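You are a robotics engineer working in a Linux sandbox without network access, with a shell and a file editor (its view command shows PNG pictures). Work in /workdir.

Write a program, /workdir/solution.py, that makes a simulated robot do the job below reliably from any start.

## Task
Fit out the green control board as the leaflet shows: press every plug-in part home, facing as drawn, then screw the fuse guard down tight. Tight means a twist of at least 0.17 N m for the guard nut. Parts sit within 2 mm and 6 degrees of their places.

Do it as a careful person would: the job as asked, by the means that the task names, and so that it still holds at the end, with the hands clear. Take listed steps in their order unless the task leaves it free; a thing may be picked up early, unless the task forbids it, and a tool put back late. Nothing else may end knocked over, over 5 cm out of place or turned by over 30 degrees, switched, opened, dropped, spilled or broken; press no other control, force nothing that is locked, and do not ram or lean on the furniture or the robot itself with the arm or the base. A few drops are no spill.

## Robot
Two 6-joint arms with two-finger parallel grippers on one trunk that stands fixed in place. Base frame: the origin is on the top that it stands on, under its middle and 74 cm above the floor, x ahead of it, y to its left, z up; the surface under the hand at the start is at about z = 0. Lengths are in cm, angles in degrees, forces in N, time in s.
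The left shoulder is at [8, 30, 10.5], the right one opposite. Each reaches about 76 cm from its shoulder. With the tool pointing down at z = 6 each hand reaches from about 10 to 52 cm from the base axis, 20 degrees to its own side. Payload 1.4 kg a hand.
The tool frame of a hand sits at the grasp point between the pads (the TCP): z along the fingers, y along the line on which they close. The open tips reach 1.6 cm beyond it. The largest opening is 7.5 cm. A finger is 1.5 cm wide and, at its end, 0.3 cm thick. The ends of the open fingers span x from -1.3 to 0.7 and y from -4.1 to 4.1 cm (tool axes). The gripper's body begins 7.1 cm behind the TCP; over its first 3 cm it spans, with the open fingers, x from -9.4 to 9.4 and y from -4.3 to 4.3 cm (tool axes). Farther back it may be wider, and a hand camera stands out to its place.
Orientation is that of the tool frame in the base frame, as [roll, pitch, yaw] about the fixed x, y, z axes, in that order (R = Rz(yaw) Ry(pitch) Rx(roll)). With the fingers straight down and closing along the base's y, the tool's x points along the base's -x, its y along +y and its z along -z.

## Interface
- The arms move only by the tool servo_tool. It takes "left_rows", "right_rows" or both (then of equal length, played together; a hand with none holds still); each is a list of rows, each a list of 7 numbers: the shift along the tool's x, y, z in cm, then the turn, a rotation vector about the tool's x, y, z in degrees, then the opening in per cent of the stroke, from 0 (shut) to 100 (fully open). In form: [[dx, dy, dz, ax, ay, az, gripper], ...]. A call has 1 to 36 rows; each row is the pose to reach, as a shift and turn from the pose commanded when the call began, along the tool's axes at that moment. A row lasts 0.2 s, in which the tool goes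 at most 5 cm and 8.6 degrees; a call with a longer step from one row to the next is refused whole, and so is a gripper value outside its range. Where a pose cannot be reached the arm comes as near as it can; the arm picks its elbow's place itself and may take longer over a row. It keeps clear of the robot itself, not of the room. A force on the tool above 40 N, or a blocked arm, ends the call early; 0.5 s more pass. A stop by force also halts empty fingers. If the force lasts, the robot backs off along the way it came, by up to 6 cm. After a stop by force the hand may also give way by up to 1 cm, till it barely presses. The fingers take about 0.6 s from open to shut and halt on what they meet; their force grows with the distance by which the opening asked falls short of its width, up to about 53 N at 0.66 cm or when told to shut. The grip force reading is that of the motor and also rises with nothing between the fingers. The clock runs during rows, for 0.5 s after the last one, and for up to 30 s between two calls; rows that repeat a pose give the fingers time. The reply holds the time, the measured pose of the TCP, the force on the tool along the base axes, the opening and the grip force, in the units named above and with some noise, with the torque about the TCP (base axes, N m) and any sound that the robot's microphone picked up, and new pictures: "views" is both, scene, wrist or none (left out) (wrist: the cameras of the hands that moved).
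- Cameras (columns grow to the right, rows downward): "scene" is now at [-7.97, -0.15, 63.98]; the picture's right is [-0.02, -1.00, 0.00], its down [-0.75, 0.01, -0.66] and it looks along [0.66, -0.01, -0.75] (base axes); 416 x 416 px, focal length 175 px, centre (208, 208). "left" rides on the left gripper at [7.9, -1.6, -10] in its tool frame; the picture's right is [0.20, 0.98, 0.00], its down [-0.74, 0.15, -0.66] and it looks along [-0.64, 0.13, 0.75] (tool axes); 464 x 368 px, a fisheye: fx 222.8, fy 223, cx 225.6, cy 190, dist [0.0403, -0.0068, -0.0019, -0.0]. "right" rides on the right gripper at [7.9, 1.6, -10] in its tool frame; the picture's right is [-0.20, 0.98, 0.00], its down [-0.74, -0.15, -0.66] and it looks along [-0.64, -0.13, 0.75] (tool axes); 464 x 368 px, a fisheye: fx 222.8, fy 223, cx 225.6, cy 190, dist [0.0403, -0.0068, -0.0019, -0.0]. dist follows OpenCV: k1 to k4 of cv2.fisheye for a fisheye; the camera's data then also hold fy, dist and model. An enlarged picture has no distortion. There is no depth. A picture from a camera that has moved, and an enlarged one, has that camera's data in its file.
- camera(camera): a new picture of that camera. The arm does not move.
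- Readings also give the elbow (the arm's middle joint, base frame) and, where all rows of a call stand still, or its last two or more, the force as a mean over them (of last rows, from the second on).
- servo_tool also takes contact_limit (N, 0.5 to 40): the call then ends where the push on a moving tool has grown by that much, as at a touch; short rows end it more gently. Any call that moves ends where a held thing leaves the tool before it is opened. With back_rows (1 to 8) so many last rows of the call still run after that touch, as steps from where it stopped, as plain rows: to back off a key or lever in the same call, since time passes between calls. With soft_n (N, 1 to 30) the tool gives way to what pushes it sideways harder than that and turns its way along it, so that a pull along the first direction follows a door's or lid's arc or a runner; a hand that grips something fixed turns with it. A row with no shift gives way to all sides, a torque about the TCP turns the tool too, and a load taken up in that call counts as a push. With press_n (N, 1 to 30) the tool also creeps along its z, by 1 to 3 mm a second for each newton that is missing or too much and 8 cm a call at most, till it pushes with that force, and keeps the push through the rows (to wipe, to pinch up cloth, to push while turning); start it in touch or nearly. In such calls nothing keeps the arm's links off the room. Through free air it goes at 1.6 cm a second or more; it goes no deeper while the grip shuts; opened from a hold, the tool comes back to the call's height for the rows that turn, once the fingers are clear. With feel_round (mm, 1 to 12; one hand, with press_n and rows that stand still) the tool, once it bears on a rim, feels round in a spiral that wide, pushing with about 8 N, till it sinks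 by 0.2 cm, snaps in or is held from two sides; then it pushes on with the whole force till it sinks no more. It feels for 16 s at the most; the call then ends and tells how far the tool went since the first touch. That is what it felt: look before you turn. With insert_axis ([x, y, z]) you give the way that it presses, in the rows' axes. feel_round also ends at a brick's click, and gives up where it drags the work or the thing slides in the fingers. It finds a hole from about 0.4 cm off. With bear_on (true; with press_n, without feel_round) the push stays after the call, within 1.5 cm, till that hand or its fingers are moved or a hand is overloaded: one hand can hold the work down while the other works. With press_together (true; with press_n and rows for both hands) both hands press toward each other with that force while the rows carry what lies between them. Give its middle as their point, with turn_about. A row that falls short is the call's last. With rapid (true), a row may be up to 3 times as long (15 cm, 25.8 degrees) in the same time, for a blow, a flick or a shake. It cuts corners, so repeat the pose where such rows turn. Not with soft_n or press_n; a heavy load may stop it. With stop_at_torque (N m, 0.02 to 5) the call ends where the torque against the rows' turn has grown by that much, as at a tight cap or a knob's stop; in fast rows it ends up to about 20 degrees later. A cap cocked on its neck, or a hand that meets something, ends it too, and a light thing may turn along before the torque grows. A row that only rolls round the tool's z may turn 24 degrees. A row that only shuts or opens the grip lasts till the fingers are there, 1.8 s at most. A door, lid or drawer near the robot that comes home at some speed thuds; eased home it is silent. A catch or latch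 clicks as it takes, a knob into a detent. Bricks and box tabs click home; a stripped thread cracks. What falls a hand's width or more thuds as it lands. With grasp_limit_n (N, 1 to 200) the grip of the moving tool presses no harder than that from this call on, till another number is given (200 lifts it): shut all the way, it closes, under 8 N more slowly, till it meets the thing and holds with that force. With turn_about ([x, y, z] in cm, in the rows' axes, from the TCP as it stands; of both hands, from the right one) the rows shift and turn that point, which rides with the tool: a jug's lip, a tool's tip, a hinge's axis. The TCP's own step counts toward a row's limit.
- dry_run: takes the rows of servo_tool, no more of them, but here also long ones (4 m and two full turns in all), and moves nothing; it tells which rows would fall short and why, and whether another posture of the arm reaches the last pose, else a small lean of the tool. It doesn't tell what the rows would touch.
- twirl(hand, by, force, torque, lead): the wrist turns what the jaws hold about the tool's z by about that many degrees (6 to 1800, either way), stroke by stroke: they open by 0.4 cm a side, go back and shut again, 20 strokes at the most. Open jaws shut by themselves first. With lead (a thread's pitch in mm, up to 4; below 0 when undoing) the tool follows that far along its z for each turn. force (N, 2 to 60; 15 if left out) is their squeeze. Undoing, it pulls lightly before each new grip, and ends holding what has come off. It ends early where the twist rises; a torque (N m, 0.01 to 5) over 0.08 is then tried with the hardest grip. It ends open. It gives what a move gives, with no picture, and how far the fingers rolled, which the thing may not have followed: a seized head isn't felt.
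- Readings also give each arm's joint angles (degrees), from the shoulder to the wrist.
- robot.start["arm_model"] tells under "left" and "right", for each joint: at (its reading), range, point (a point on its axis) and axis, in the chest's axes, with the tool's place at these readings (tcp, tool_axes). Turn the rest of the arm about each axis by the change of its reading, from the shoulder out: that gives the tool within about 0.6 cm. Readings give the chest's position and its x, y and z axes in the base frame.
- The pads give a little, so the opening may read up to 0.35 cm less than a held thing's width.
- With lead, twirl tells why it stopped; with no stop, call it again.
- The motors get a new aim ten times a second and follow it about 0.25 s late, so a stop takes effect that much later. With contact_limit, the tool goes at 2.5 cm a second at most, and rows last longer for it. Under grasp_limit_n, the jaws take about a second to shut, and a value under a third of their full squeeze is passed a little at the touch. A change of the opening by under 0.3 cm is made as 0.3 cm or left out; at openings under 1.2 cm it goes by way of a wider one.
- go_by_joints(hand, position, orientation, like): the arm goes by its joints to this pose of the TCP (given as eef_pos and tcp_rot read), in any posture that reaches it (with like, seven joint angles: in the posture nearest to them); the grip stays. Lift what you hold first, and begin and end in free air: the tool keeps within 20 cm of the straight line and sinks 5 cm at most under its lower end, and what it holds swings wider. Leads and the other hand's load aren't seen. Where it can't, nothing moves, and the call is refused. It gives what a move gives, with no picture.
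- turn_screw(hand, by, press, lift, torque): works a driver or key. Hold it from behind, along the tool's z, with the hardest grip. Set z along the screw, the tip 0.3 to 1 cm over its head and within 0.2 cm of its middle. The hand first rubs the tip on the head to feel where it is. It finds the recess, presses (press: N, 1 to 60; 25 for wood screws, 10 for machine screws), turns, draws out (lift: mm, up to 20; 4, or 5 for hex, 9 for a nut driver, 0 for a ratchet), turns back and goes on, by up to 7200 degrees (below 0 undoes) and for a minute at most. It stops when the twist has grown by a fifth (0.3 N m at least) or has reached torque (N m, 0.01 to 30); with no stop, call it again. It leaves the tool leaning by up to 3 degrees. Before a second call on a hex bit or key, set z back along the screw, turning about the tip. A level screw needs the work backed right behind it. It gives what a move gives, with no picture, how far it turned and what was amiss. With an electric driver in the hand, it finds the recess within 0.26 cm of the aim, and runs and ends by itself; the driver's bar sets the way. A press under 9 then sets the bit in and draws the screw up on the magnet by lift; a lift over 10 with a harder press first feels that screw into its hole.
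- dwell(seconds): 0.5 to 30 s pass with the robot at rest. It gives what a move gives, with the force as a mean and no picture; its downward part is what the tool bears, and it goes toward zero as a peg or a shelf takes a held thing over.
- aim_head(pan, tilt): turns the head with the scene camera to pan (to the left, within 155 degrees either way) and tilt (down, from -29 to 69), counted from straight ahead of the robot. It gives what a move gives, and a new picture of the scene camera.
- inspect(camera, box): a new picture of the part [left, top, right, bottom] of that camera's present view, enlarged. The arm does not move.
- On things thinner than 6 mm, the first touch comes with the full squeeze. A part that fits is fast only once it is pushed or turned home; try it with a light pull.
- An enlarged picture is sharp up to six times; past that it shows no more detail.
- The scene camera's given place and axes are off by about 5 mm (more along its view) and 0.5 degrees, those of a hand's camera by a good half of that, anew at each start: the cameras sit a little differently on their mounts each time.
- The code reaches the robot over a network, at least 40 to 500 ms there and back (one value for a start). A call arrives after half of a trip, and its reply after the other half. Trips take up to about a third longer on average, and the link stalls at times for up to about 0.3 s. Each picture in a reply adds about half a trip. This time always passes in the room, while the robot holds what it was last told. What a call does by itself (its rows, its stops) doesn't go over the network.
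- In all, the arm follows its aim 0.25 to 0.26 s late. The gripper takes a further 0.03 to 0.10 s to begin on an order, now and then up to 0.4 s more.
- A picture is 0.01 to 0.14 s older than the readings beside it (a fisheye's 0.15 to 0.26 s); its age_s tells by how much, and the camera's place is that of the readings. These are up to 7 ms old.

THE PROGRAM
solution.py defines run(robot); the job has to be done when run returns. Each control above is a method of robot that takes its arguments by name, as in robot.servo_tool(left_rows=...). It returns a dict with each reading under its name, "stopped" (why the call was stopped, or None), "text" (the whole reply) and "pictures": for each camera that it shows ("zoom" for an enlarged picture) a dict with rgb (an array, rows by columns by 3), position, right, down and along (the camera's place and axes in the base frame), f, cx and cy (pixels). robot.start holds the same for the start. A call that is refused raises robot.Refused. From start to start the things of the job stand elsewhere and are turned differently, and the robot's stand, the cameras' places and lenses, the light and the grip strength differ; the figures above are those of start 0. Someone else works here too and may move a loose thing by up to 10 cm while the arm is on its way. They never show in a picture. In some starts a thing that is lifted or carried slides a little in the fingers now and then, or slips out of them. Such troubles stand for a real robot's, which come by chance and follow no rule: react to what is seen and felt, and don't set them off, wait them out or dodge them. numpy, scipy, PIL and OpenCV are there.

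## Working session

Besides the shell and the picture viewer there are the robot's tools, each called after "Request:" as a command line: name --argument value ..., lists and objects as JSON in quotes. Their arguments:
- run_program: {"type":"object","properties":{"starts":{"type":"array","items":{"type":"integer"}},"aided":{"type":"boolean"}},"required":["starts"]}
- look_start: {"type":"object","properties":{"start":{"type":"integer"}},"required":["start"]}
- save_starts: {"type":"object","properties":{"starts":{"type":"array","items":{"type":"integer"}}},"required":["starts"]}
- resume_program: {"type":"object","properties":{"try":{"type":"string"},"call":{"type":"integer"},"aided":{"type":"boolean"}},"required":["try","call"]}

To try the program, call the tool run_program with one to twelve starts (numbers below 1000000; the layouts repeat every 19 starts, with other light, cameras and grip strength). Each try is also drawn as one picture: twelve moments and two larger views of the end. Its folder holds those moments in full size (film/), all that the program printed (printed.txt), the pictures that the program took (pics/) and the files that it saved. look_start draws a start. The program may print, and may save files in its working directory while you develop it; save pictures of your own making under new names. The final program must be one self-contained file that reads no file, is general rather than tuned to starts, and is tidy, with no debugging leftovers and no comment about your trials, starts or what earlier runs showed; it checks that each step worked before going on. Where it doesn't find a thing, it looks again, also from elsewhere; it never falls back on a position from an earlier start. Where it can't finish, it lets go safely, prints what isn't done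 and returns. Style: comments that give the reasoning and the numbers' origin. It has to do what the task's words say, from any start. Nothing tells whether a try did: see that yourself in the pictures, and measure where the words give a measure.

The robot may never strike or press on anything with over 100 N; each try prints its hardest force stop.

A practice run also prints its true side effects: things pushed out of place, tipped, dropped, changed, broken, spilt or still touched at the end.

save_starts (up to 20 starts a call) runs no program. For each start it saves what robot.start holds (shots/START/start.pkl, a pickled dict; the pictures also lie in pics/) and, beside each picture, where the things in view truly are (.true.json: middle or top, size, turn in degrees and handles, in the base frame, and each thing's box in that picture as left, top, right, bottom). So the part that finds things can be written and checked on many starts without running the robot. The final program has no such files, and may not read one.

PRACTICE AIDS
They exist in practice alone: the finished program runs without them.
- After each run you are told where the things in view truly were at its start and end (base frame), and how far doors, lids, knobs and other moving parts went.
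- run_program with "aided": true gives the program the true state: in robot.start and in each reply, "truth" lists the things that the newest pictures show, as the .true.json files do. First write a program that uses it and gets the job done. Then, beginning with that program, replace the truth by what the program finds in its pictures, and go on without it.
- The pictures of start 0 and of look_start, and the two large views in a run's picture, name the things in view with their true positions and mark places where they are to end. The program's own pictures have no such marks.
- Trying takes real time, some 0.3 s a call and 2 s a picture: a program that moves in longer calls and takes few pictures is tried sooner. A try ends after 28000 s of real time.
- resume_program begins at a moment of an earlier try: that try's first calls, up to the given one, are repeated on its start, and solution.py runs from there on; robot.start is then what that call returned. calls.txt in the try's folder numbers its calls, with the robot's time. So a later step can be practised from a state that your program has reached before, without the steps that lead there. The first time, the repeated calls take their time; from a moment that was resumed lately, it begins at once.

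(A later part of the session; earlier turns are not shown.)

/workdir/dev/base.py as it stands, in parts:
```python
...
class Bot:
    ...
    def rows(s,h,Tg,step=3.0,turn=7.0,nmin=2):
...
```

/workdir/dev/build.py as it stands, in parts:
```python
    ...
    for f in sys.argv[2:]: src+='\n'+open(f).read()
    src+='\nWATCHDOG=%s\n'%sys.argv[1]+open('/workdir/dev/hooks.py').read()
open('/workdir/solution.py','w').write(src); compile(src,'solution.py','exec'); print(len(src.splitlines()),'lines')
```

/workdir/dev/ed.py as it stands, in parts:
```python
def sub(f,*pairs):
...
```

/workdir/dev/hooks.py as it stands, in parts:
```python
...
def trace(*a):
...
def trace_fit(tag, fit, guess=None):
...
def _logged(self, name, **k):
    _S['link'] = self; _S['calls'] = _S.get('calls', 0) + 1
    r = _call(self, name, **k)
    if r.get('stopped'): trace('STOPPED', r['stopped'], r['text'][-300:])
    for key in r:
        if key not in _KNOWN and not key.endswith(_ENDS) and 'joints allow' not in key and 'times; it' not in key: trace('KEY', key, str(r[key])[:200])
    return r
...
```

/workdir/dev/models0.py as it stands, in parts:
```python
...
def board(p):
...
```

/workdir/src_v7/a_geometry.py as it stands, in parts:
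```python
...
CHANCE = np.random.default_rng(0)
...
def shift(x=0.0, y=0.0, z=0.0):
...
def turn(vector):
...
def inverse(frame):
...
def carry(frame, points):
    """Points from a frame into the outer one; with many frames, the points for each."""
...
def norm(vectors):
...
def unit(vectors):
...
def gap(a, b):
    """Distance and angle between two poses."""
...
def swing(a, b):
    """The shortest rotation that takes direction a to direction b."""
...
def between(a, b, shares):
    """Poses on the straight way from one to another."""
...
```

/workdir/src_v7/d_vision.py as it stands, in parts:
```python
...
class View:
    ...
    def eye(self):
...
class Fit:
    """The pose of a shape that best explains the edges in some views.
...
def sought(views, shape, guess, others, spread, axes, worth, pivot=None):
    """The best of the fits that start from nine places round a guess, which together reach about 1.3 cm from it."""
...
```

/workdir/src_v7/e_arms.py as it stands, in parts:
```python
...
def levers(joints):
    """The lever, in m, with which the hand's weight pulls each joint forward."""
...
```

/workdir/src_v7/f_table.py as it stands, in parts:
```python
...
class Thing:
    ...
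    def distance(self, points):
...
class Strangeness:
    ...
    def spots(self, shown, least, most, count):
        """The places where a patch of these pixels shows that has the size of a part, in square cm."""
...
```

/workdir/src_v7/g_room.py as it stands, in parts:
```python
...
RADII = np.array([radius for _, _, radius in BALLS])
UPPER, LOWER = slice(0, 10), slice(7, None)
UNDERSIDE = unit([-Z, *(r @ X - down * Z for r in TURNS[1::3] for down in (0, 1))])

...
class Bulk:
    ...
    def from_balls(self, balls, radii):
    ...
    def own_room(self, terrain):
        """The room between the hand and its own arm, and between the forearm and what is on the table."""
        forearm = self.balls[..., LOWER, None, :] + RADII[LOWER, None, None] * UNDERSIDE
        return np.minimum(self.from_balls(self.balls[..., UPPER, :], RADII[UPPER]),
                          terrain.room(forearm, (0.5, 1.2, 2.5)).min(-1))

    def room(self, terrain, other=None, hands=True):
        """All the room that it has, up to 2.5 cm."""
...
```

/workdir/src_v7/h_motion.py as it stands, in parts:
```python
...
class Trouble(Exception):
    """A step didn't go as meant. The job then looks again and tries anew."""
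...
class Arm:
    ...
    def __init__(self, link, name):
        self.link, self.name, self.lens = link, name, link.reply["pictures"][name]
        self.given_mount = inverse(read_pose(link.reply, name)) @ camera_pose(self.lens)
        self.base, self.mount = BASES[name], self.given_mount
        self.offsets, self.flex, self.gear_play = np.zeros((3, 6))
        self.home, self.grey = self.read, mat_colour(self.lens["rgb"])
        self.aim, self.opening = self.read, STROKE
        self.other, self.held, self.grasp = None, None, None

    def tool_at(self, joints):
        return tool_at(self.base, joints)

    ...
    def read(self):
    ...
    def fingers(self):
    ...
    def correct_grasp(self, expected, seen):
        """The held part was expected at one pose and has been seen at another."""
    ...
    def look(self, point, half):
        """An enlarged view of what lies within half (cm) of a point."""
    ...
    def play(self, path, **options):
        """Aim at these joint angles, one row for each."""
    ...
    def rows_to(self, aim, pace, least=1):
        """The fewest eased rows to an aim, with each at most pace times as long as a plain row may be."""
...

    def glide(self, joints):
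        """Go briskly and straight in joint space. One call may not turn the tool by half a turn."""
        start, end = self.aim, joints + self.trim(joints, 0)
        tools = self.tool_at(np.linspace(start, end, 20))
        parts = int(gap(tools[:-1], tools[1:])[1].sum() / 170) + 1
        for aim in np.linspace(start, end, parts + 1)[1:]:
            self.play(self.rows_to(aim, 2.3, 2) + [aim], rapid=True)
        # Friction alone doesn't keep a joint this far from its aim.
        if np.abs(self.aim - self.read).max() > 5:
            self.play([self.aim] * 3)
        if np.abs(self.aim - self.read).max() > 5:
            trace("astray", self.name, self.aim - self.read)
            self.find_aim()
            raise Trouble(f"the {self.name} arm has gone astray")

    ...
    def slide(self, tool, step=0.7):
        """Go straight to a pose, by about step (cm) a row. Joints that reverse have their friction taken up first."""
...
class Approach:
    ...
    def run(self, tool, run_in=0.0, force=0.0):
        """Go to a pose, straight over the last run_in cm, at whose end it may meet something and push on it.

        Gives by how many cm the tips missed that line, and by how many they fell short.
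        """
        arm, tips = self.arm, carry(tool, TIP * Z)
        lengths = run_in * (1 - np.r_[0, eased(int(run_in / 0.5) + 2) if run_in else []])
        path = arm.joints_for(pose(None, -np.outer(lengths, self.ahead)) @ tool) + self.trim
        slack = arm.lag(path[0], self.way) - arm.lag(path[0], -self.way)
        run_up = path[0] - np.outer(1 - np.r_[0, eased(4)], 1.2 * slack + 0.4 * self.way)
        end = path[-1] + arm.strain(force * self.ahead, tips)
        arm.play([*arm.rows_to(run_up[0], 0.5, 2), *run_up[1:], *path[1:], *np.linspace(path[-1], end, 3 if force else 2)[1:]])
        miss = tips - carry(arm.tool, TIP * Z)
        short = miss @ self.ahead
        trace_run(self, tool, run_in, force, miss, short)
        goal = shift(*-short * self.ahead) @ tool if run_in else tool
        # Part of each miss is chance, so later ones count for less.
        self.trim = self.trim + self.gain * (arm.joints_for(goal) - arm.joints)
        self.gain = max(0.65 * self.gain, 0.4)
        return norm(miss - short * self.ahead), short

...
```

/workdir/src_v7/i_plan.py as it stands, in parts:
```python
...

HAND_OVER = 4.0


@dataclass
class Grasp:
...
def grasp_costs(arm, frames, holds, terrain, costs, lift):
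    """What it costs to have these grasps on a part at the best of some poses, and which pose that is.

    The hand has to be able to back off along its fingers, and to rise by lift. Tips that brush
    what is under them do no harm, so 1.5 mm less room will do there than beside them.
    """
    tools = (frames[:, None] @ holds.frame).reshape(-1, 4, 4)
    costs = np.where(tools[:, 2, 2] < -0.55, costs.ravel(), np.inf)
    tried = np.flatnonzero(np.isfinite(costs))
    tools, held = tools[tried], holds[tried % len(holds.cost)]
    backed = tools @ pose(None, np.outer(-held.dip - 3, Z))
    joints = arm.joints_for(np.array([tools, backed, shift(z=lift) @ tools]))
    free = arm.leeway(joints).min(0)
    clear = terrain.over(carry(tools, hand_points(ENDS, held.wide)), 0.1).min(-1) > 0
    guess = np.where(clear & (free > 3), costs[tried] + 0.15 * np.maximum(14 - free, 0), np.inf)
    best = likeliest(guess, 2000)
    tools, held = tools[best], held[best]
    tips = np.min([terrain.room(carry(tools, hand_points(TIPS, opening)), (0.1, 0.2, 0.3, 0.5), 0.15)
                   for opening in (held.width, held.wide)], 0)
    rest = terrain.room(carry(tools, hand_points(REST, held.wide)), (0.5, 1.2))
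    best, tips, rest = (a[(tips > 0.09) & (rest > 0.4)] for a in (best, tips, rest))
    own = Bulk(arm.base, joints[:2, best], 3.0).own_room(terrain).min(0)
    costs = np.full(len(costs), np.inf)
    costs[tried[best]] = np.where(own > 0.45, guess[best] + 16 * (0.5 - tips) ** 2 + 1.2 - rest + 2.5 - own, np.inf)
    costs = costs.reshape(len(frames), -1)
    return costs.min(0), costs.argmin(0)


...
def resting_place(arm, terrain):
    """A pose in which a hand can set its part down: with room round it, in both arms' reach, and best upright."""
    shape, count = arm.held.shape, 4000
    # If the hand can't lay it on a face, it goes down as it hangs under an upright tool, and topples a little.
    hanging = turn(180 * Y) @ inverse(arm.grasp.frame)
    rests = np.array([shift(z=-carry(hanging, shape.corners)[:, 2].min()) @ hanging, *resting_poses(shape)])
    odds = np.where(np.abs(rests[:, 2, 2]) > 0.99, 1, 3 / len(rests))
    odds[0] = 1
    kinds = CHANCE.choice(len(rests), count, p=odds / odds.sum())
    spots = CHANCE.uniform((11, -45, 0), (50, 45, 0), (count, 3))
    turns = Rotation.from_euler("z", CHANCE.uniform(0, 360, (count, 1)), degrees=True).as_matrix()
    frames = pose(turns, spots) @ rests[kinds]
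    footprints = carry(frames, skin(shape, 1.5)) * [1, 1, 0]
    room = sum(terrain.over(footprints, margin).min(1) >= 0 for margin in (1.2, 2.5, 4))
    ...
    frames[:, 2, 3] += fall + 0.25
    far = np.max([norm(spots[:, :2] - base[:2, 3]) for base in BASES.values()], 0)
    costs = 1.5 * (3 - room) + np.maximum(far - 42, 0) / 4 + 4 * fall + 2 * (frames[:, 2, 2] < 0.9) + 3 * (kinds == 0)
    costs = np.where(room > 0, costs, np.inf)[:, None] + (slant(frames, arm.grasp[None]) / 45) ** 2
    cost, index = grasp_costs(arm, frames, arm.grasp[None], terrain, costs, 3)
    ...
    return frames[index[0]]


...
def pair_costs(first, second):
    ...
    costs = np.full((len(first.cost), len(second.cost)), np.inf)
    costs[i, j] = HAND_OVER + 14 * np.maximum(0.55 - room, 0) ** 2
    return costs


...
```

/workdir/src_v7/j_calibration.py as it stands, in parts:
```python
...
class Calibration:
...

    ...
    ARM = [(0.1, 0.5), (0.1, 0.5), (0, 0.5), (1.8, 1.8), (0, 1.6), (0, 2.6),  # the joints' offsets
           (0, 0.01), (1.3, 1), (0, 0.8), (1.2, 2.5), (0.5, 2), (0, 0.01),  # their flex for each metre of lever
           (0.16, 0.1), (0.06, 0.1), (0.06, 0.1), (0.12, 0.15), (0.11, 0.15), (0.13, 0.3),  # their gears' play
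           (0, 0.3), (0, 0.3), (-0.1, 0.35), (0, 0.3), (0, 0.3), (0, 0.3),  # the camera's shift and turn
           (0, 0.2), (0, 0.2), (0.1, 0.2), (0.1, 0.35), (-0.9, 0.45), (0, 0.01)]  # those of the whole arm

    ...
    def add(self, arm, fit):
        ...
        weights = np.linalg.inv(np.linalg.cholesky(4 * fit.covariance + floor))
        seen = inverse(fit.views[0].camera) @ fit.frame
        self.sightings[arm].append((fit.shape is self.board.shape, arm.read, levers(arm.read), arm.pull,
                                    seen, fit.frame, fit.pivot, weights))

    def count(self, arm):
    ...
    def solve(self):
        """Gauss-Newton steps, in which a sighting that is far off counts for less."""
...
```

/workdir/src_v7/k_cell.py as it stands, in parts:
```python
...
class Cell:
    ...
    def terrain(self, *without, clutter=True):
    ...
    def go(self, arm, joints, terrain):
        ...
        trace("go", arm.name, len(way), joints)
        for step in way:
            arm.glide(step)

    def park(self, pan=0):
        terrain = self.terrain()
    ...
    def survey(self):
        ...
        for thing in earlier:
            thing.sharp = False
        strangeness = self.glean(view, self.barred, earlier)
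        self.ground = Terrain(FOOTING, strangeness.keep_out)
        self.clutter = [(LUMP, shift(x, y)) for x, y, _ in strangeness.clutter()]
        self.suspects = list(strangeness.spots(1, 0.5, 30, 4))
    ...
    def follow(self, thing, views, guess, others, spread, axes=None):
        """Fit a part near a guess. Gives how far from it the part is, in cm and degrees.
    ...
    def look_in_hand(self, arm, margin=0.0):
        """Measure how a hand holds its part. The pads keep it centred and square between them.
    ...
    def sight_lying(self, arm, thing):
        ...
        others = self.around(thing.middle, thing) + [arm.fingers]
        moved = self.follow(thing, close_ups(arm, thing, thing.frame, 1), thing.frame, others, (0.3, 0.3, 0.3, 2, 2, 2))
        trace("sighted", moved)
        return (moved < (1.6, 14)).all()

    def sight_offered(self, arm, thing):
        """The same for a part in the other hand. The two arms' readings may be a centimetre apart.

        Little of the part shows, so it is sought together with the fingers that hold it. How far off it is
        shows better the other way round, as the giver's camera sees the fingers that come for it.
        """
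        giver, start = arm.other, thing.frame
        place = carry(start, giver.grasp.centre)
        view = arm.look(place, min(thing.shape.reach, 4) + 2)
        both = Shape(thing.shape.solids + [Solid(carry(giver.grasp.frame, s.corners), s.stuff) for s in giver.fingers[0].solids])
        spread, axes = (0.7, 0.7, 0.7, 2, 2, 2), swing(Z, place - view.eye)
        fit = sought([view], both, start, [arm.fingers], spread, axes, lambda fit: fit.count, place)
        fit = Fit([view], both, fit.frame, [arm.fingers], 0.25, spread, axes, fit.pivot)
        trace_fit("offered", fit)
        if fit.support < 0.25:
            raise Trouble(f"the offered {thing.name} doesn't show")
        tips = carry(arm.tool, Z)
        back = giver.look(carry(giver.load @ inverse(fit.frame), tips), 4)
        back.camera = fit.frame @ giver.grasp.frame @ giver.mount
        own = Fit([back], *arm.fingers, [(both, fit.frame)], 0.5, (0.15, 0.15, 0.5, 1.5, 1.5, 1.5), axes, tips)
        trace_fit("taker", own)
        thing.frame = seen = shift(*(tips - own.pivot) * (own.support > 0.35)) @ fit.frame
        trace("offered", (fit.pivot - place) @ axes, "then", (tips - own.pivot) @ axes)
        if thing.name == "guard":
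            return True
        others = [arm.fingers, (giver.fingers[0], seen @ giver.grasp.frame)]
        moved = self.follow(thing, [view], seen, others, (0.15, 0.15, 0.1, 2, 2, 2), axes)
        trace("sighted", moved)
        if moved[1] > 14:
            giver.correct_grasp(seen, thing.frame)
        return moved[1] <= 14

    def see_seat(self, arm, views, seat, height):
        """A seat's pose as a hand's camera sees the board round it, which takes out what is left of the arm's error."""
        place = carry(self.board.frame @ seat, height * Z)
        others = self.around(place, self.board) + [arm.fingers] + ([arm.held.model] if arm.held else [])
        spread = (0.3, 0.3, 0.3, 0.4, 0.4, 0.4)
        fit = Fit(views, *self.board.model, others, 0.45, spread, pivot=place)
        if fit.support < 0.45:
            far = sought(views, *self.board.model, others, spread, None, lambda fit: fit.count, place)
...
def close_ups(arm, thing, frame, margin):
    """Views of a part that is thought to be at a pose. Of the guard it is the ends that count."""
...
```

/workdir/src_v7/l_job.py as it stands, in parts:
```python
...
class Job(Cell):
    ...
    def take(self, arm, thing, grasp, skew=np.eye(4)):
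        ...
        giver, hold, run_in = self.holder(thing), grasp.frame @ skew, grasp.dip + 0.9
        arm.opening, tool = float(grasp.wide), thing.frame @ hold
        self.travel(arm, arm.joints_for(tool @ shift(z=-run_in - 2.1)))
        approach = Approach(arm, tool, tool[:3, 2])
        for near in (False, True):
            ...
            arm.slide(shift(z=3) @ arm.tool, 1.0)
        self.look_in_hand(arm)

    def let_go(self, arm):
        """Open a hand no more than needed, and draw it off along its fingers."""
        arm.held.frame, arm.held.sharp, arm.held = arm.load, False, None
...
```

```bash
cd /workdir/dev; cat > /tmp/e.py <<'E'
from ed import *
sub('j_calibration.py',
("(0, 0.01), (1.3, 1), (0, 0.8), (1.2, 2.5),","(0, 0.01), (0.9, 1), (0, 0.8), (1.6, 2.5),"),
("(0, 0.3), (0, 0.3), (-0.1, 0.35),","(0, 0.3), (0, 0.3), (0, 0.4),"),
("(0, 0.2), (0, 0.2), (0.1, 0.2), (0.1, 0.35)","(0, 0.2), (0, 0.2), (0.2, 0.2), (0.1, 0.35)"),
("""        seen = inverse(fit.views[0].camera) @ fit.frame
        self.sightings[arm].append((fit.shape is self.board.shape, arm.read, levers(arm.read), arm.pull,
                                    seen, fit.frame, fit.pivot, weights))
""","""        of_board, seen = fit.shape is self.board.shape, inverse(fit.views[0].camera) @ fit.frame
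        if not of_board:
            # Measured against the board, the fingers come out 1.7 % farther from the camera than they are.
            seen = shift(*-0.017 * carry(seen, Z)) @ seen
        self.sightings[arm].append((of_board, arm.read, levers(arm.read), arm.pull, seen, fit.frame, fit.pivot, weights))
"""))
sub('h_motion.py',
("""    def glide(self, joints):
        \"\"\"Go briskly and straight in joint space. One call may not turn the tool by half a turn.\"\"\"
""","""    def glide(self, joints, rest=1):
        \"\"\"Go briskly and straight in joint space, then rest for some rows. One call may not make a half turn.\"\"\"
"""),
("""        for aim in np.linspace(start, end, parts + 1)[1:]:
            self.play(self.rows_to(aim, 2.3, 2) + [aim], rapid=True)
""","""        for part, aim in enumerate(np.linspace(start, end, parts + 1)[1:], 1):
            self.play(self.rows_to(aim, 2.3, 2) + [aim] * (rest if part == parts else 1), rapid=True)
"""),
("*np.linspace(path[-1], end, 3 if force else 2)[1:]])","*np.linspace(path[-1], end, 3 if run_in else 4)[1:]])"),
("""        self.other, self.held, self.grasp = None, None, None
""","""        self.other, self.held, self.grasp = None, None, None
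        # Poses of the tool at which it has failed to take a part.
        self.failures = []
"""))
sub('k_cell.py',
("""        for step in way:
            arm.glide(step)
""","""        for step in way:
            # The wrist creeps on for half a second, and a picture taken then wouldn't match the readings.
            arm.glide(step, 5 if step is way[-1] else 1)
"""),
("""        moved = self.follow(thing, close_ups(arm, thing, thing.frame, 1), thing.frame, others, (0.3, 0.3, 0.3, 2, 2, 2))
""","""        moved = self.follow(thing, close_ups(arm, thing, thing.frame, 1), thing.frame, others, (0.3, 0.3, 0.07, 2, 2, 2))
"""))
between('k_cell.py',"    def sight_offered(","    def see_seat(",'''    def sight_offered(self, arm, thing):
        """The same for a part in the other hand. The two arms' readings may be a centimetre apart.

        One picture tells poorly how far off a thing is. So each hand's camera finds the other hand's
        fingers, and the two lines of sight are crossed.
        """
        giver = arm.other
        error = thing.middle - carry(giver.load, thing.shape.middle)
        views = {arm: arm.look(carry(thing.frame, giver.grasp.centre), min(thing.shape.reach, 4) + 2),
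                 giver: giver.look(carry(arm.tool, Z) - error, 4)}
        for reach in (None, 0.4, 0.25):
            crossings, misses = [], []
            for hand, sign in ((arm, 1), (giver, -1)):
                view, tool = views[hand], shift(*sign * error) @ hand.other.tool
                tips, spread = carry(tool, Z), (0.7, 0.7, 0.02, 1.5, 1.5, 1.5)
                axes, others = swing(Z, tips - view.eye), [hand.fingers, (thing.shape, shift(*error * (sign > 0)) @ giver.load)]
                if reach:
                    fit = Fit([view], hand.other.fingers[0], tool, others, reach, spread, axes, tips)
                else:
                    fit = sought([view], hand.other.fingers[0], tool, others, spread, axes, lambda fit: fit.count, tips)
                if reach == 0.25: trace_fit("fingers of " + hand.other.name, fit)
                if fit.support > 0.3:
                    crossings.append(axes[:, :2] @ axes[:, :2].T)
                    misses.append(crossings[-1] @ (sign * (fit.pivot - tips)))
            if not misses:
                raise Trouble("the hands don't see each other")
            error = error + np.linalg.solve(0.03 * np.eye(3) + sum(crossings), sum(misses))
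        thing.frame = seen = shift(*error) @ giver.load
        trace("offered", error, len(misses))
        if thing.name == "guard":
            return True
        # What the giver's camera told least well of the part is its distance.
        axes, others = swing(Z, thing.middle - error - views[giver].eye), [arm.fingers, (giver.fingers[0], seen @ giver.grasp.frame)]
        moved = self.follow(thing, [views[arm]], seen, others, (0.06, 0.06, 0.3, 2, 2, 2), axes)
        trace("sighted", moved)
        giver.correct_grasp(seen, thing.frame)
        return moved[1] <= 14

''')
sub('k_cell.py',('''                if reach == 0.25: trace_fit("fingers of " + hand.other.name, fit)
''','''                trace_fit("fingers of " + hand.other.name, fit) if reach == 0.25 else None
'''))
sub('g_room.py',
("""        \"\"\"The room between the hand and its own arm, and between the forearm and what is on the table.\"\"\"
        forearm = self.balls[..., LOWER, None, :] + RADII[LOWER, None, None] * UNDERSIDE
        return np.minimum(self.from_balls(self.balls[..., UPPER, :], RADII[UPPER]),
                          terrain.room(forearm, (0.5, 1.2, 2.5)).min(-1))
""","""        \"\"\"The room between the hand and the robot, and between the forearm and what is on the table.\"\"\"
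        forearm = self.balls[..., LOWER, None, :] + RADII[LOWER, None, None] * UNDERSIDE
        return np.min([self.from_balls(self.balls[..., UPPER, :], RADII[UPPER]), self.from_balls(TRUNK[:, :3], TRUNK[:, 3]),
                       (norm(self.balls[..., LOWER, :2]) - RADII[LOWER]).min(-1),
                       terrain.room(forearm, (0.5, 1.2, 2.5)).min(-1)], 0)
"""),
("UNDERSIDE =","""# The robot won't bring a hand into about these balls round its pole and its arms' columns, as dry runs show.
TRUNK = np.array([*[(0, 0, z, 4.2) for z in range(3, 31, 3)], *[(6, y, z, 7.0) for y in (-30, 30) for z in (11, 16)]])
UNDERSIDE ="""))
sub('i_plan.py',
("""    guess = np.where(clear & (free > 3), costs[tried] + 0.15 * np.maximum(14 - free, 0), np.inf)
""","""    guess = np.where(clear & (free > 3), costs[tried] + 0.15 * np.maximum(14 - free, 0), np.inf)
    for failure in arm.failures if len(tools) else []:
        far, turned = gap(tools, failure)
        guess += 4 * np.maximum(1 - np.maximum(far / 3, turned / 50), 0)
"""),
("spots = CHANCE.uniform((11, -45, 0), (50, 45, 0), (count, 3))","spots = CHANCE.uniform((12, -45, 0), (50, 45, 0), (count, 3))"),
("""    costs = 1.5 * (3 - room) + np.maximum(far - 42, 0) / 4 + 4 * fall + 2 * (frames[:, 2, 2] < 0.9) + 3 * (kinds == 0)
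""","""    costs = (1.5 * (3 - room) + np.maximum(far - 42, 0) / 4 + np.maximum(18 - spots[:, 0], 0) / 3 + 4 * fall
             + 2 * (frames[:, 2, 2] < 0.9) + 3 * (kinds == 0))
"""),
("""    costs[i, j] = HAND_OVER + 14 * np.maximum(0.55 - room, 0) ** 2
""","""    # The hands' cameras place each other best when their lines of sight to the part cross squarely.
    parallel = np.abs(((first.frame[i, :3, :3] @ SIGHT) * (second.frame[j, :3, :3] @ SIGHT)).sum(-1))
    costs[i, j] = HAND_OVER + 14 * np.maximum(0.55 - room, 0) ** 2 + 7 * np.maximum(parallel - 0.7, 0)
"""),
("HAND_OVER = 4.0\n","HAND_OVER = 4.0\n# The line from a hand's camera to its fingertips, in the tool's frame.\nSIGHT = unit([-7.9, 0, 11.6])\n"))
sub('l_job.py',
("""        arm.opening, tool = float(grasp.wide), thing.frame @ hold
""","""        arm.opening, tool = float(grasp.wide), thing.frame @ hold
        arm.failures.append(tool)
"""),
("""                thing.sharp = False
                return arm.slide(tool @ shift(z=-run_in - 2.1))
""","""                thing.sharp = False
                arm.failures.pop()
                return arm.slide(tool @ shift(z=-run_in - 2.1))
"""),
("""        self.look_in_hand(arm)

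    def let_go""","""        self.look_in_hand(arm)
        arm.failures.pop()

    def let_go"""))
s=open('hooks.py').read().replace("and 'times; it' not in key:","and 'times; it' not in key and 'stops so far' not in key:"); open('hooks.py','w').write(s)
E
PYTHONPATH=.:$PYTHONPATH python /tmp/e.py; cat build.py; sed -n '/^def gap/,/^def /p' ../src/a_geometry.py; sed -n '/^class Fit/,/^class Gallery/p' ../src/d_vision.py
```

```text
"""python build.py [final | watchdog_seconds [extra.py]]"""
import glob,sys,re
src=''.join(open(f).read() for f in sorted(glob.glob('/workdir/src/*.py')))
if sys.argv[1]=='final':
    src=''.join(l for l in src.splitlines(True) if not re.match(r'\s*trace(_\w+)?\(',l))
else:
    src="import os\nos.environ['OMP_NUM_THREADS']=os.environ['OPENBLAS_NUM_THREADS']='1'\n"+src
    for f in sys.argv[2:]: src+='\n'+open(f).read()
    src+='\nWATCHDOG=%s\n'%sys.argv[1]+open('/workdir/dev/hooks.py').read()
open('/workdir/solution.py','w').write(src); compile(src,'solution.py','exec'); print(len(src.splitlines()),'lines')
def gap(a, b):
    """Distance and angle between two poses."""
    return norm(a[..., :3, 3] - b[..., :3, 3]), norm(spin_of(inverse(a) @ b))


def swing(a, b):
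class Fit:
    """The pose of a shape that best explains the edges in some views.

    The search starts reach (cm) wide and narrows to about a pixel. The guess also acts as a prior,
    with these spreads (cm, degrees) along the given axes. With slack (cm), each view may see the
    shape that much shifted, as the arm's place is known no better. support is the share of the
    shape's edges that the views bear out.
    """

    def __init__(self, views, shape, guess, others=(), reach=0.3, spread=(1, 1, 1, 15, 15, 15), axes=None,
                 pivot=None, slack=1e-4, spacing=7.0):
        frame, nudges = guess, np.zeros((len(views), 3))
        pivot = shape.middle if pivot is None else carry(inverse(guess), pivot)
        whiten = np.kron(np.eye(2), (np.eye(3) if axes is None else axes).T) / np.array(spread, float)[:, None]
        normal = prior = block_diag(whiten.T @ whiten, np.eye(nudges.size) / slack ** 2)
        widest = [max(reach * view.scale(carry(guess, pivot)), 3) for view in views]
        stages = 2 + int(np.log(max(widest) / 2.5) / np.log(1.8) + 0.3)
        for stage, reaches in enumerate(np.geomspace(widest, np.full(len(views), 2.5), stages)):
            outlines = [Outline(v, shape, shift(*n) @ frame, others, spacing) for v, n in zip(views, nudges)]
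            seen = [(i, outline) for i, outline in enumerate(outlines) if len(outline.points)]
            for i, outline in seen:
                outline.seek(shift(*nudges[i]) @ frame, reaches[i], stage == 0 and reaches[i] > 5)
            for narrowing in (0.6, 0.4, 0.28):
                point = carry(frame, pivot)
                drift = np.r_[point - carry(guess, pivot), spin_of(frame[:3, :3] @ guess[:3, :3].T), nudges.ravel()]
                normal, pull = prior.copy(), -prior @ drift
                for i, outline in seen:
                    miss, width = outline.misses(shift(*nudges[i]) @ frame), narrowing * reaches[i]
                    slopes = outline.slopes(frame, point)
                    slopes = np.hstack([slopes, np.kron(np.eye(len(views))[i], slopes[:, :3])])
                    # Neighbours on an edge err alike, so each counts as if it were good to 1.5 pixels only.
                    w = outline.weight * outline.trust / (1 + (miss / width) ** 2) ** 2 / max(1.5, 0.4 * width) ** 2
                    normal += slopes.T * w @ slopes
                    pull += slopes.T @ (w * miss)
                step = np.linalg.solve(normal, pull)
                frame = shift(*step[:3]) @ turned_about(frame, spin(step[3:6]), point)
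                nudges += step[6:].reshape(-1, 3)
        self.views, self.shape, self.others = views, shape, others
        self.frame, self.frames = frame, [shift(*nudge) @ frame for nudge in nudges]
        self.pivot, self.covariance = carry(frame, pivot), np.linalg.inv(normal)[:6, :6]
        self.count = sum(outline.weight @ outline.borne(self.frames[i]) for i, outline in seen)
        self.support = self.count / (sum(outline.weight.sum() for _, outline in seen) + 3)

    @cached_property
    def merit(self):
        """What speaks for the pose, in square cm a view: colours and edges that show, less those that don't."""
        total = 0.0
        for view, frame in zip(self.views, self.frames):
            middle = carry(frame, self.shape.middle)
            axes = swing(view.camera[:3, 2], middle - view.eye) @ view.camera[:3, :2]
            pixels = view.project(middle + grid(int(self.shape.reach / 0.04), 0.08).reshape(-1, 2) @ axes.T)
            distance, _, _, stuff = view.cast(pixels, [(self.shape, frame)])
            pixels, distance, stuff = (a[(stuff >= 0) & view.inside(pixels, 2)] for a in (pixels, distance, stuff))
            beyond, _, _, behind = view.cast(pixels, self.others)
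            shown = distance < beyond + 0.3
            if shown.any():
                colours = sample(view.rgb, pixels[shown])
                total += 0.08 ** 2 * evidence(view, colours, [stuff[shown]], behind[shown]).sum()
            outline = Outline(view, self.shape, frame, self.others, 0.08 * view.scale(middle))
            if len(outline.points):
                outline.seek(frame, 3)
                total += 0.08 * 0.3 * outline.weight @ (outline.borne(frame) - 0.3)
        return total / len(self.views)


def grid(count, step):
    """A square of points about 0, as rows by columns by (x, y)."""
    line = (np.arange(count) - (count - 1) / 2) * step
    return np.stack(np.meshgrid(line, line), -1)


def sought(views, shape, guess, others, spread, axes, worth, pivot=None):
    """The best of the fits that start from nine places round a guess, which together reach about 1.3 cm from it."""
    shifts = grid(3, 0.75).reshape(-1, 2) @ views[0].camera[:3, :2].T
    return max((Fit(views, shape, shift(*by) @ guess, others, 0.55, spread, axes, None if pivot is None else pivot + by)
                for by in shifts), key=worth)


def edge_field(image, contrast):
    """Each edge as (cos, sin) of twice its direction, so that crossing edges cancel."""
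    gx, gy = (cv2.Sobel(image, cv2.CV_32F, *d, scale=1 / 8) for d in ((1, 0), (0, 1)))
    strength = (gx * gx + gy * gy).sum(-1, keepdims=True)
    return np.stack([(gx * gx - gy * gy).sum(-1), 2 * (gx * gy).sum(-1)], -1) / (strength + contrast ** 2)


class Gallery:
```

```bash
cd /workdir/dev; cat par.sh; cat p3.py; python build.py 3600; python lint.py
```

```text
#!/bin/bash
cd /workdir/dev; python $1 0 1 2 3 4 5 6 7 8 9 > ../tmp/o1.txt 2>&1 & python $1 10 11 12 13 14 15 16 17 18 > ../tmp/o2.txt 2>&1; wait; cat ../tmp/o1.txt ../tmp/o2.txt
from p1 import *
def plan(J,thing,seats,holder=None):
    name=thing.name; holds=grasps(name); terrain=J.terrain(thing)
    if holder: holds=Grasp.joined([holds,replace(holder.grasp,cost=0.)[None]])
    starts={a:np.full(len(holds.cost),np.inf) if holder else pick_costs(a,thing,holds,terrain) for a in J.arms}
    if holder: starts[holder][-1]=0
    ends={a:seat_costs(a,name,J.board.frame@seats,holds,terrain)[0] for a in J.arms}
    C=chains(holds,starts,ends)
    for cost,chain in C[:40]:
        if all(meeting(g,holds[a],holds[b],terrain) is not None for (g,a),(_,b) in zip(chain,chain[1:])): return '%d(%.0f)'%(len(chain),cost)
def aside(J,thing,seats=None):
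    t=time.time(); f=any_pick(J.arms,thing,J.terrain(thing))
    if not f: return 'NOPICK'
    arm,g,skew=f; s='pick[%.0f %.1f %.0fs]'%(gap(skew,np.eye(4))[1],g.cost,time.time()-t); arm.held,arm.grasp=thing,g
    r=seats is not None and plan(J,thing,seats,arm)
    if not r:
        thing.frame=resting_place(arm,J.terrain()); s+='down%s'%thing.middle[:2].round(); arm.held=None; J.rest(thing)
        r=seats is not None and (plan(J,thing,seats) or 'NO')
    arm.held=None
    return s+(r or '')
def check(k):
    J=job(k); out=[]
    for name,seat in STEPS:
        L=[t for t in J.things if t.name==name and t.loose]
        if not L: out.append(name[:4]+':none'); continue
        thing=sorted(L,key=lambda t:J.board.distance(t.middle))[0]
        pts=carry(J.board.frame@seat,skin(thing.shape))
        for t in J.things:
            if t.loose and t is not thing and t.name!='guard' and t.distance(pts)<2: out.append('<%s %s>'%(t.name[:4],aside(J,t)))
        seats=seat@thing.shape.alike; seats=seats[::2] if len(seats)>2 else seats
        out.append('%s:%s'%(name[:4],plan(J,thing,seats) or aside(J,thing,seats)))
        thing.frame,thing.loose=J.board.frame@seat,False
    print(k,*out,flush=True)
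if __name__=='__main__':
  for k in map(int,sys.argv[1:]): check(k)
2882 lines
unused: []
unused methods/attrs: []
unknown attrs: ['environ', 'equations', 'write', 'flush', 'makedirs', 'start', 'Refused', 'time', 'sleep', 'dump_traceback', '_exit', 'process_time', 'catch_warnings', 'simplefilter', 'Thread', 'format_exc', 'format_exception']
unused local trace_off {'off'}
long lines [1965, 2159, 2281, 2307, 2350, 2637, 2834, 2836, 2838, 2844, 2845, 2847, 2861, 2864, 2879]
```

Request:
run_program --starts '[103,108,109,111]'

```text
start 103: the program ran to its end; ended at 2130 s after 992 calls; force stops 0; side effects: none; picture: runs/026_start103/film.png
truly, at the start (base frame, cm): white standoff middle [19.4, -39.1, 1.7], turned -117.0 degrees; white standoff middle [18.1, -42.8, 1.7], turned 111.0 degrees; fuse guard middle [31.6, -35.4, 2.3], turned -90.0 degrees; yellow fuse middle [43.7, 19.9, 0.5], turned 17.0 degrees; green fuse middle [41.0, 29.3, 1.0], turned 70.0 degrees; orange fuse middle [46.4, 12.8, 0.5], turned 100.0 degrees; blue fuse middle [27.3, 6.4, 1.0], turned -90.0 degrees; driver module middle [42.5, 3.9, 1.4], turned -112.0 degrees; driver module middle [15.8, 24.7, 1.4], turned 16.0 degrees; driver module middle [18.8, 6.6, 1.4], turned -176.0 degrees; cube relay middle [19.2, -6.0, 3.1], turned 103.0 degrees; cube relay middle [33.2, 2.4, 3.1], turned -5.0 degrees; processor module middle [16.3, 7.9, 1.1], turned -113.0 degrees; radio module middle [37.0, 14.1, 2.2], turned 177.0 degrees; arming plug middle [31.0, 19.2, 2.3], turned 83.0 degrees; guard nut middle [25.9, -22.7, 0.8], turned -86.0 degrees
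truly, at the end (base frame, cm): white standoff middle [31.7, -17.3, 3.1], turned 22.0 degrees; fuse guard middle [31.7, -8.5, 5.0], turned -90.0 degrees; yellow fuse middle [31.7, -3.1, 3.0], turned -90.0 degrees; green fuse middle [31.7, -6.7, 3.1], turned -90.0 degrees; orange fuse middle [31.7, -10.3, 3.0], turned 90.0 degrees; blue fuse middle [31.7, -13.9, 3.1], turned -90.0 degrees; driver module middle [26.5, -4.0, 2.9], turned -91.0 degrees; driver module middle [26.5, -8.2, 3.0], turned -89.0 degrees; driver module middle [26.5, 0.3, 2.9], turned -90.0 degrees; cube relay middle [26.5, -12.6, 3.3], turned -90.0 degrees; cube relay middle [26.5, -17.3, 3.3], turned -91.0 degrees; processor module middle [21.3, -1.9, 2.7], turned -90.0 degrees; radio module middle [21.3, -9.3, 3.5], turned -90.0 degrees; arming plug middle [21.3, -16.2, 3.4], turned -90.0 degrees; guard nut middle [31.7, 0.2, 5.9], turned 169.0 degrees; guard nut middle [31.7, -17.4, 5.9], turned -34.0 degrees
Trouble with the driver: the fingers don't get round the driver
Trouble with the arming plug: the fingers missed the arming plug
Trouble with the nut: the nut doesn't go in
All parts are fitted, and the nuts are tight.

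start 108: the program ran to its end; ended at 282 s after 176 calls; force stops 0; side effects: none; picture: runs/026_start108/film.png
truly, at the start (base frame, cm): white standoff middle [25.3, -29.0, 1.7], turned 170.0 degrees; fuse guard middle [37.0, -31.4, 2.3], turned -98.0 degrees; yellow fuse middle [57.0, 29.3, 0.5], turned 27.0 degrees; green fuse middle [33.5, 8.2, 1.3], turned 90.0 degrees; orange fuse middle [19.8, 11.7, 0.5], turned -57.0 degrees; blue fuse middle [36.2, 25.8, 1.6], turned 161.0 degrees; driver module middle [17.9, 23.7, 1.4], turned 106.0 degrees; driver module middle [20.4, 24.6, 1.4], turned -171.0 degrees; driver module middle [33.1, 37.3, 1.4], turned 154.0 degrees; cube relay middle [24.8, 10.6, 1.6], turned -89.0 degrees; cube relay middle [49.6, 32.6, 1.7], turned -86.0 degrees; processor module middle [46.8, 10.2, 1.1], turned -100.0 degrees; radio module middle [20.1, 2.1, 1.1], turned 22.0 degrees; arming plug middle [22.3, 17.2, 0.7], turned 114.0 degrees; guard nut middle [42.6, -14.2, 0.8], turned -17.0 degrees; guard nut middle [46.9, -20.1, 0.8], turned 135.0 degrees
truly, at the end (base frame, cm): fuse guard middle [37.0, -31.4, 2.3], turned -98.0 degrees; yellow fuse middle [58.3, 29.9, 0.5], turned 28.0 degrees; green fuse middle [33.5, 8.2, 1.3], turned 90.0 degrees; orange fuse middle [19.8, 11.7, 0.5], turned -57.0 degrees; blue fuse middle [36.2, 25.8, 1.6], turned 161.0 degrees; driver module middle [17.9, 23.7, 1.4], turned 106.0 degrees; driver module middle [20.4, 24.6, 1.4], turned -171.0 degrees; driver module middle [33.1, 37.3, 1.4], turned 154.0 degrees; cube relay middle [24.8, 10.6, 1.6], turned -89.0 degrees; cube relay middle [49.6, 32.6, 1.7], turned -86.0 degrees; processor module middle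 [46.8, 10.2, 1.1], turned -100.0 degrees; radio module middle [20.1, 2.1, 1.1], turned 22.0 degrees; arming plug middle [22.3, 17.2, 0.7], turned 114.0 degrees; module board middle [35.5, 22.7, 1.1], turned -90.0 degrees; control board leaflet middle [61.3, -8.2, 13.3], turned -93.0 degrees; towel middle [51.2, 68.7, 2.4], its own corners [[56.3, 67.8, 0.1], [59.1, 76.0, 2.4], [55.7, 75.3, 2.6], [40.8, 62.4, 0.1]], 22% lying open
Trouble with the yellow fuse: the fingers missed the yellow fuse
Trouble with the yellow fuse: the fingers missed the yellow fuse
Trouble with the yellow fuse: the fingers don't get round the yellow fuse
Trouble with the yellow fuse: the left arm can't reach that far
Trouble with the yellow fuse: the left arm can't reach that far
Trouble with the yellow fuse: the left arm can't reach that far
Trouble with the yellow fuse: the left arm can't reach that far
Trouble with the yellow fuse: the left arm can't reach that far
Trouble with the yellow fuse: the left arm can't reach that far
Trouble: the left arm can't reach that far
Trouble: the left arm can't reach that far
Trouble: the left arm can't reach that far
Not done: yellow fuse, green fuse, orange fuse, blue fuse, driver, driver, driver, relay, relay, arming plug, radio, processor, standoff, standoff, guard, nut, nut

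start 109: the program did not end by itself; ended at 2282 s after 1081 calls; force stops 0; side effects: cb nut1 is still touched; picture: runs/026_start109/film.png
truly, at the start (base frame, cm): white standoff middle [41.8, -27.9, 1.7], turned 18.0 degrees; white standoff middle [20.0, -12.7, 1.7], turned 123.0 degrees; fuse guard middle [41.3, -41.3, 2.3], turned -85.0 degrees; yellow fuse middle [35.2, -2.5, 1.9], turned 90.0 degrees; green fuse middle [10.9, -10.4, 0.5], turned 178.0 degrees; orange fuse middle [32.5, 26.1, 1.0], turned 84.0 degrees; blue fuse middle [49.5, -9.0, 0.5], turned 104.0 degrees; driver module middle [43.0, -17.5, 1.2], turned -140.0 degrees; driver module middle [51.2, 25.7, 1.3], turned 36.0 degrees; driver module middle [45.1, -23.9, 1.4], turned -70.0 degrees; cube relay middle [21.2, 5.9, 1.7], turned -17.0 degrees; cube relay middle [48.7, -14.8, 1.7], turned 72.0 degrees; processor module middle [23.4, 18.8, 1.6], turned 167.0 degrees; radio module middle [44.6, -3.2, 1.1], turned -10.0 degrees; arming plug middle [27.2, 0.7, 1.0], turned 93.0 degrees; guard nut middle [20.2, -21.5, 0.8], turned 179.0 degrees
truly, at the end (base frame, cm): fuse guard middle [36.7, -13.5, 5.0], turned 90.0 degrees; yellow fuse middle [36.7, -8.2, 3.1], turned -90.0 degrees; orange fuse middle [36.7, -15.3, 3.0], turned 90.0 degrees; blue fuse middle [36.7, -19.0, 3.1], turned -90.0 degrees; driver module middle [31.5, -4.7, 3.0], turned -90.0 degrees; driver module middle [31.5, -13.2, 2.9], turned -90.0 degrees; driver module middle [31.5, -8.9, 2.9], turned -89.0 degrees; cube relay middle [31.5, -22.3, 3.3], turned -90.0 degrees; cube relay middle [31.5, -17.5, 3.3], turned -90.0 degrees; processor module middle [26.3, -6.9, 2.7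], turned -90.0 degrees; radio module middle [26.2, -14.4, 3.5], turned -90.0 degrees; arming plug middle [26.3, -21.1, 3.4], turned -90.0 degrees; guard nut middle [19.2, 8.6, 0.8], turned -116.0 degrees; guard nut middle [36.6, -4.7, 9.5], turned -81.0 degrees; module board middle [36.4, 14.7, 1.1], turned -93.0 degrees; control board leaflet middle [63.6, -13.5, 13.3], turned -90.0 degrees
Trouble with the radio: the left arm has no free way
Trouble with the nut: the nut doesn't go in
Trouble with the nut: the nut doesn't go in
Trouble with the nut: the nut doesn't go in
Trouble with the nut: the nut doesn't go in
Trouble with the nut: the nut doesn't go in

start 111: the program ran to its end; ended at 519 s after 309 calls; force stops 0; side effects: cb fuse60 is still touched; picture: runs/026_start111/film.png
truly, at the start (base frame, cm): white standoff middle [25.4, -62.1, 1.7], turned -111.0 degrees; white standoff middle [45.8, -33.4, 1.7], turned -151.0 degrees; fuse guard middle [36.6, -50.4, 2.3], turned -90.0 degrees; yellow fuse middle [45.5, -24.0, 0.5], turned -156.0 degrees; green fuse middle [33.1, -0.4, 1.7], turned 89.0 degrees; orange fuse middle [54.4, 15.5, 0.5], turned -145.0 degrees; blue fuse middle [5.5, -7.1, 0.5], turned -29.0 degrees; driver module middle [45.1, -20.9, 1.4], turned 101.0 degrees; driver module middle [30.8, -6.8, 2.1], turned 134.0 degrees; driver module middle [20.2, 13.1, 1.4], turned 37.0 degrees; cube relay middle [21.8, -2.9, 1.7], turned 28.0 degrees; cube relay middle [43.7, -16.4, 1.7], turned -89.0 degrees; processor module middle [53.5, 6.3, 1.1], turned 47.0 degrees; radio module middle [18.4, -19.3, 1.1], turned 123.0 degrees; arming plug middle [21.6, -9.1, 0.7], turned 133.0 degrees; guard nut middle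 [46.6, -38.0, 0.8], turned 128.0 degrees
truly, at the end (base frame, cm): white standoff middle [45.8, -33.4, 1.7], turned -151.0 degrees; fuse guard middle [36.6, -50.4, 2.3], turned -90.0 degrees; yellow fuse middle [36.7, -18.2, 3.1], turned 90.0 degrees; green fuse middle [36.7, -21.8, 3.1], turned 90.0 degrees; orange fuse middle [36.7, -25.4, 3.1], turned -90.0 degrees; blue fuse middle [5.6, -7.0, 0.6], turned -112.0 degrees; driver module middle [45.1, -20.9, 1.4], turned 101.0 degrees; driver module middle [32.2, -3.8, 4.3], turned -57.0 degrees; driver module middle [20.2, 13.1, 1.4], turned 37.0 degrees; cube relay middle [43.7, -16.4, 1.7], turned -89.0 degrees; processor module middle [53.5, 6.3, 1.1], turned 47.0 degrees; guard nut middle [46.6, -38.0, 0.8], turned 128.0 degrees; guard nut middle [21.6, -49.1, 0.8], turned -34.0 degrees; module board middle [34.5, -1.4, 2.8], turned -121.0 degrees
Trouble with the blue fuse: the right arm stopped: right hand out of reach, approached as far as the arm can
Trouble with the blue fuse: the right arm stopped: right hand out of reach, approached as far as the arm can
Trouble with the blue fuse: the right arm stopped: right hand out of reach, approached as far as the arm can
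Trouble with the blue fuse: the right arm stopped: right hand out of reach, approached as far as the arm can
Trouble with the blue fuse: the right arm stopped: right hand out of reach, approached as far as the arm can
Trouble with the blue fuse: the right arm stopped: right hand out of reach, approached as far as the arm can
Trouble with the blue fuse: the right arm stopped: right hand out of reach, approached as far as the arm can
Trouble with the blue fuse: the right arm stopped: right hand out of reach, approached as far as the arm can
Trouble with the blue fuse: the right arm stopped: right hand out of reach, approached as far as the arm can
Trouble: the right arm stopped: right hand out of reach, approached as far as the arm can
Trouble: the right arm stopped: right hand out of reach, approached as far as the arm can
Trouble: the right arm stopped: right hand out of reach, approached as far as the arm can
Not done: blue fuse, driver, driver, driver, relay, relay, arming plug, radio, processor, standoff, standoff, guard, nut, nut
```

```bash
cd /workdir; cp -r src src_v8; for r in 103 108 109 111; do tail -1 runs/026_start$r/log.txt; done; W=170 ./L 026_start108 | grep -vE 'facings| go | rest |calibration|fingers sup' | head -90
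```

```text
2130 c992 END real 3316.91 cpu 111.60
 282 c176 END real 358.37 cpu 57.40
2278 c1080 go right 1 [  49.33   25.87   64.24   89.1   -10.32 -100.07]
 519 c309 END real 721.89 cpu 64.54
   1 c1 found aim left [ 0.06 -0.03  0.04 -0.01 -0.   -0.04] [-0.3 -0.3  1. ]
   5 c4 found aim right [-0.03 -0.    0.    0.   -0.   -0.03] [0.  0.  0.5]
  10 c17   #2 board sup 0.86
  99 c72   #26 head sup 0.86
  99 c72 rack 0.78 [36.17 22.76 -0.81]
  99 c72 tray 0.68 [ 33.84 -31.25  -0.21]
  99 c72   #27 survey
  99 c72 survey guard [ 37.2 -31.6   2.3] relay [24.9 10.5  1.7] relay [49.5 32.3  1.8] arming plug [22.3 17.   0.9] green fuse [33.2  7.9  2. ] nut [ 47.1 -20.3   0.8] r
 125 c77   #28 examine driver sup 0.76 merit 6.41
 125 c77   #29 follow driver sup 0.76 merit 6.38
 129 c79   #30 survey
 129 c79 survey guard [ 37.2 -31.6   2.3] relay [24.9 10.5  1.7] relay [49.5 32.3  1.8] arming plug [22.3 17.   0.9] green fuse [33.2  7.9  2. ] nut [ 47.1 -20.3   0.8] r
 136 c84   #31 examine orange fuse sup 0.88 merit 5.87
 136 c84   #32 neighbour relay sup 0.85 merit 10.69
 136 c84   #33 follow orange fuse sup 0.89 merit 5.87
 143 c87   #34 survey
 143 c87 survey guard [ 37.2 -31.6   2.3] relay [25.  10.4  1.7] relay [49.5 32.3  1.8] arming plug [22.3 17.   0.9] green fuse [33.2  7.9  2. ] nut [ 47.1 -20.3   0.8] r
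 151 c93   #35 examine yellow fuse sup 0.86 merit 7.68
 151 c93   #36 follow yellow fuse sup 0.87 merit 7.69
 151 c93 STEP yellow fuse 0
 151 c93 plan yellow fuse left inf 0.7 right inf 0.7
 151 c93 plan yellow fuse left 2.5 0.7 right inf 0.7
 151 c93 chain 8.22 left w 2.1 dip 1.0 z [-0.9 -0.5  0. ] right w 2.9 dip 1.6 z [-0.3  0.  -1. ]
 158 c96   #37 follow yellow fuse sup 0.72 merit 4.88
 158 c96 sighted [0.5  1.98]
 161 c97 run left 0.0 aside 0.02 short -0.05 ang 0.37
 161 c98   #38 follow yellow fuse sup 0.60 merit 4.87
 161 c98 sighted [0.22 1.7 ]
 164 c99 run left 1.9 aside 0.17 short 0.23 ang 0.23
 166 c100 arrived [-0.11  0.16 -0.06] 0.23 [0.1 0.3 0.3]
 167 c101 shut 0.00 2.11
 168 c102 TROUBLE the fingers missed the yellow fuse
 168 c102 STEP yellow fuse 1
 177 c117   #40 head sup 0.86
 177 c117 rack 0.78 [36.18 22.79 -0.81]
 177 c117 tray 0.66 [ 34.18 -31.61  -0.76]
 177 c117   #41 survey
 177 c117 survey guard [ 37.2 -31.6   2.3] relay [24.9 10.5  1.7] relay [49.5 32.3  1.8] green fuse [33.7  8.   1.2] arming plug [22.3 17.   0.9] radio [20.1  1.9  1.6] n
 200 c122   #42 examine yellow fuse sup 0.79 merit 8.08
 200 c122   #43 follow yellow fuse sup 0.82 merit 8.23
 200 c122 plan yellow fuse left 2.6 0.7 right inf 0.7
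 200 c122 chain 11.54 left w 2.1 dip 0.7 z [1.  0.3 0. ] right w 2.9 dip 1.6 z [ 0.3  0.  -1. ]
 204 c124   #44 follow yellow fuse sup 0.70 merit 7.67
 204 c124 sighted [0.35 2.49]
 207 c125 run left 0.0 aside 0.18 short -0.15 ang 0.25
 207 c126   #45 follow yellow fuse sup 0.68 merit 4.60
 207 c126 sighted [0.16 0.81]
 211 c127 run left 1.6 aside 0.15 short 0.36 ang 0.18
 212 c128 arrived [ 0.23 -0.11  0.03] 0.21 [-0.5  0.4  0.9]
 213 c129 shut 0.00 2.11
 214 c130 TROUBLE the fingers missed the yellow fuse
 214 c130 STEP yellow fuse 2
 225 c146   #47 head sup 0.86
 225 c146 rack 0.77 [36.11 22.76 -0.71]
 225 c146 tray 0.66 [ 34.16 -31.55  -0.74]
 225 c146   #48 survey
 225 c146 survey guard [ 37.2 -31.6   2.3] relay [24.9 10.5  1.7] relay [49.5 32.3  1.8] arming plug [22.3 17.   0.9] green fuse [33.2  7.9  2. ] radio [20.1  1.9  1.6] n
 248 c151   #49 examine yellow fuse sup 0.85 merit 8.68
 248 c151   #50 follow yellow fuse sup 0.85 merit 8.52
 248 c151 plan yellow fuse left 2.8 0.7 right inf 0.7
 248 c151 chain 9.45 left w 2.9 dip 0.7 z [-1.   0.  -0.3] right w 0.9 dip 1.3 z [ 0.   0.3 -1. ]
 254 c154   #51 follow yellow fuse sup 0.69 merit 4.49
 254 c154 sighted [0.55 3.06]
 257 c155 run left 0.0 aside 0.21 short -0.32 ang 0.39
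 257 c156   #52 follow yellow fuse sup 0.62 merit 5.10
 257 c156 sighted [0.26 2.21]
 261 c157 run left 1.6 aside 2.92 short 0.03 ang 6.66
 263 c158 arrived [1.6  0.81 0.47] 4.31 [-7.1 -1.   4. ]
 263 c158 TROUBLE the fingers don't get round the yellow fuse
 263 c158 STEP yellow fuse 3
 265 c160 TROUBLE the left arm can't reach that far
 265 c160 STEP yellow fuse 4
 267 c162 TROUBLE the left arm can't reach that far
 267 c162 STEP yellow fuse 5
 269 c164 TROUBLE the left arm can't reach that far
 269 c164 STEP yellow fuse 6
 271 c166 TROUBLE the left arm can't reach that far
 271 c166 STEP yellow fuse 7
 274 c168 TROUBLE the left arm can't reach that far
 274 c168 STEP yellow fuse 8
 276 c170 TROUBLE the left arm can't reach that far
 278 c172 TROUBLE the left arm can't reach that far
 280 c174 TROUBLE the left arm can't reach that far
 282 c176 TROUBLE the left arm can't reach that far
 282 c176 END real 358.37 cpu 57.40
```

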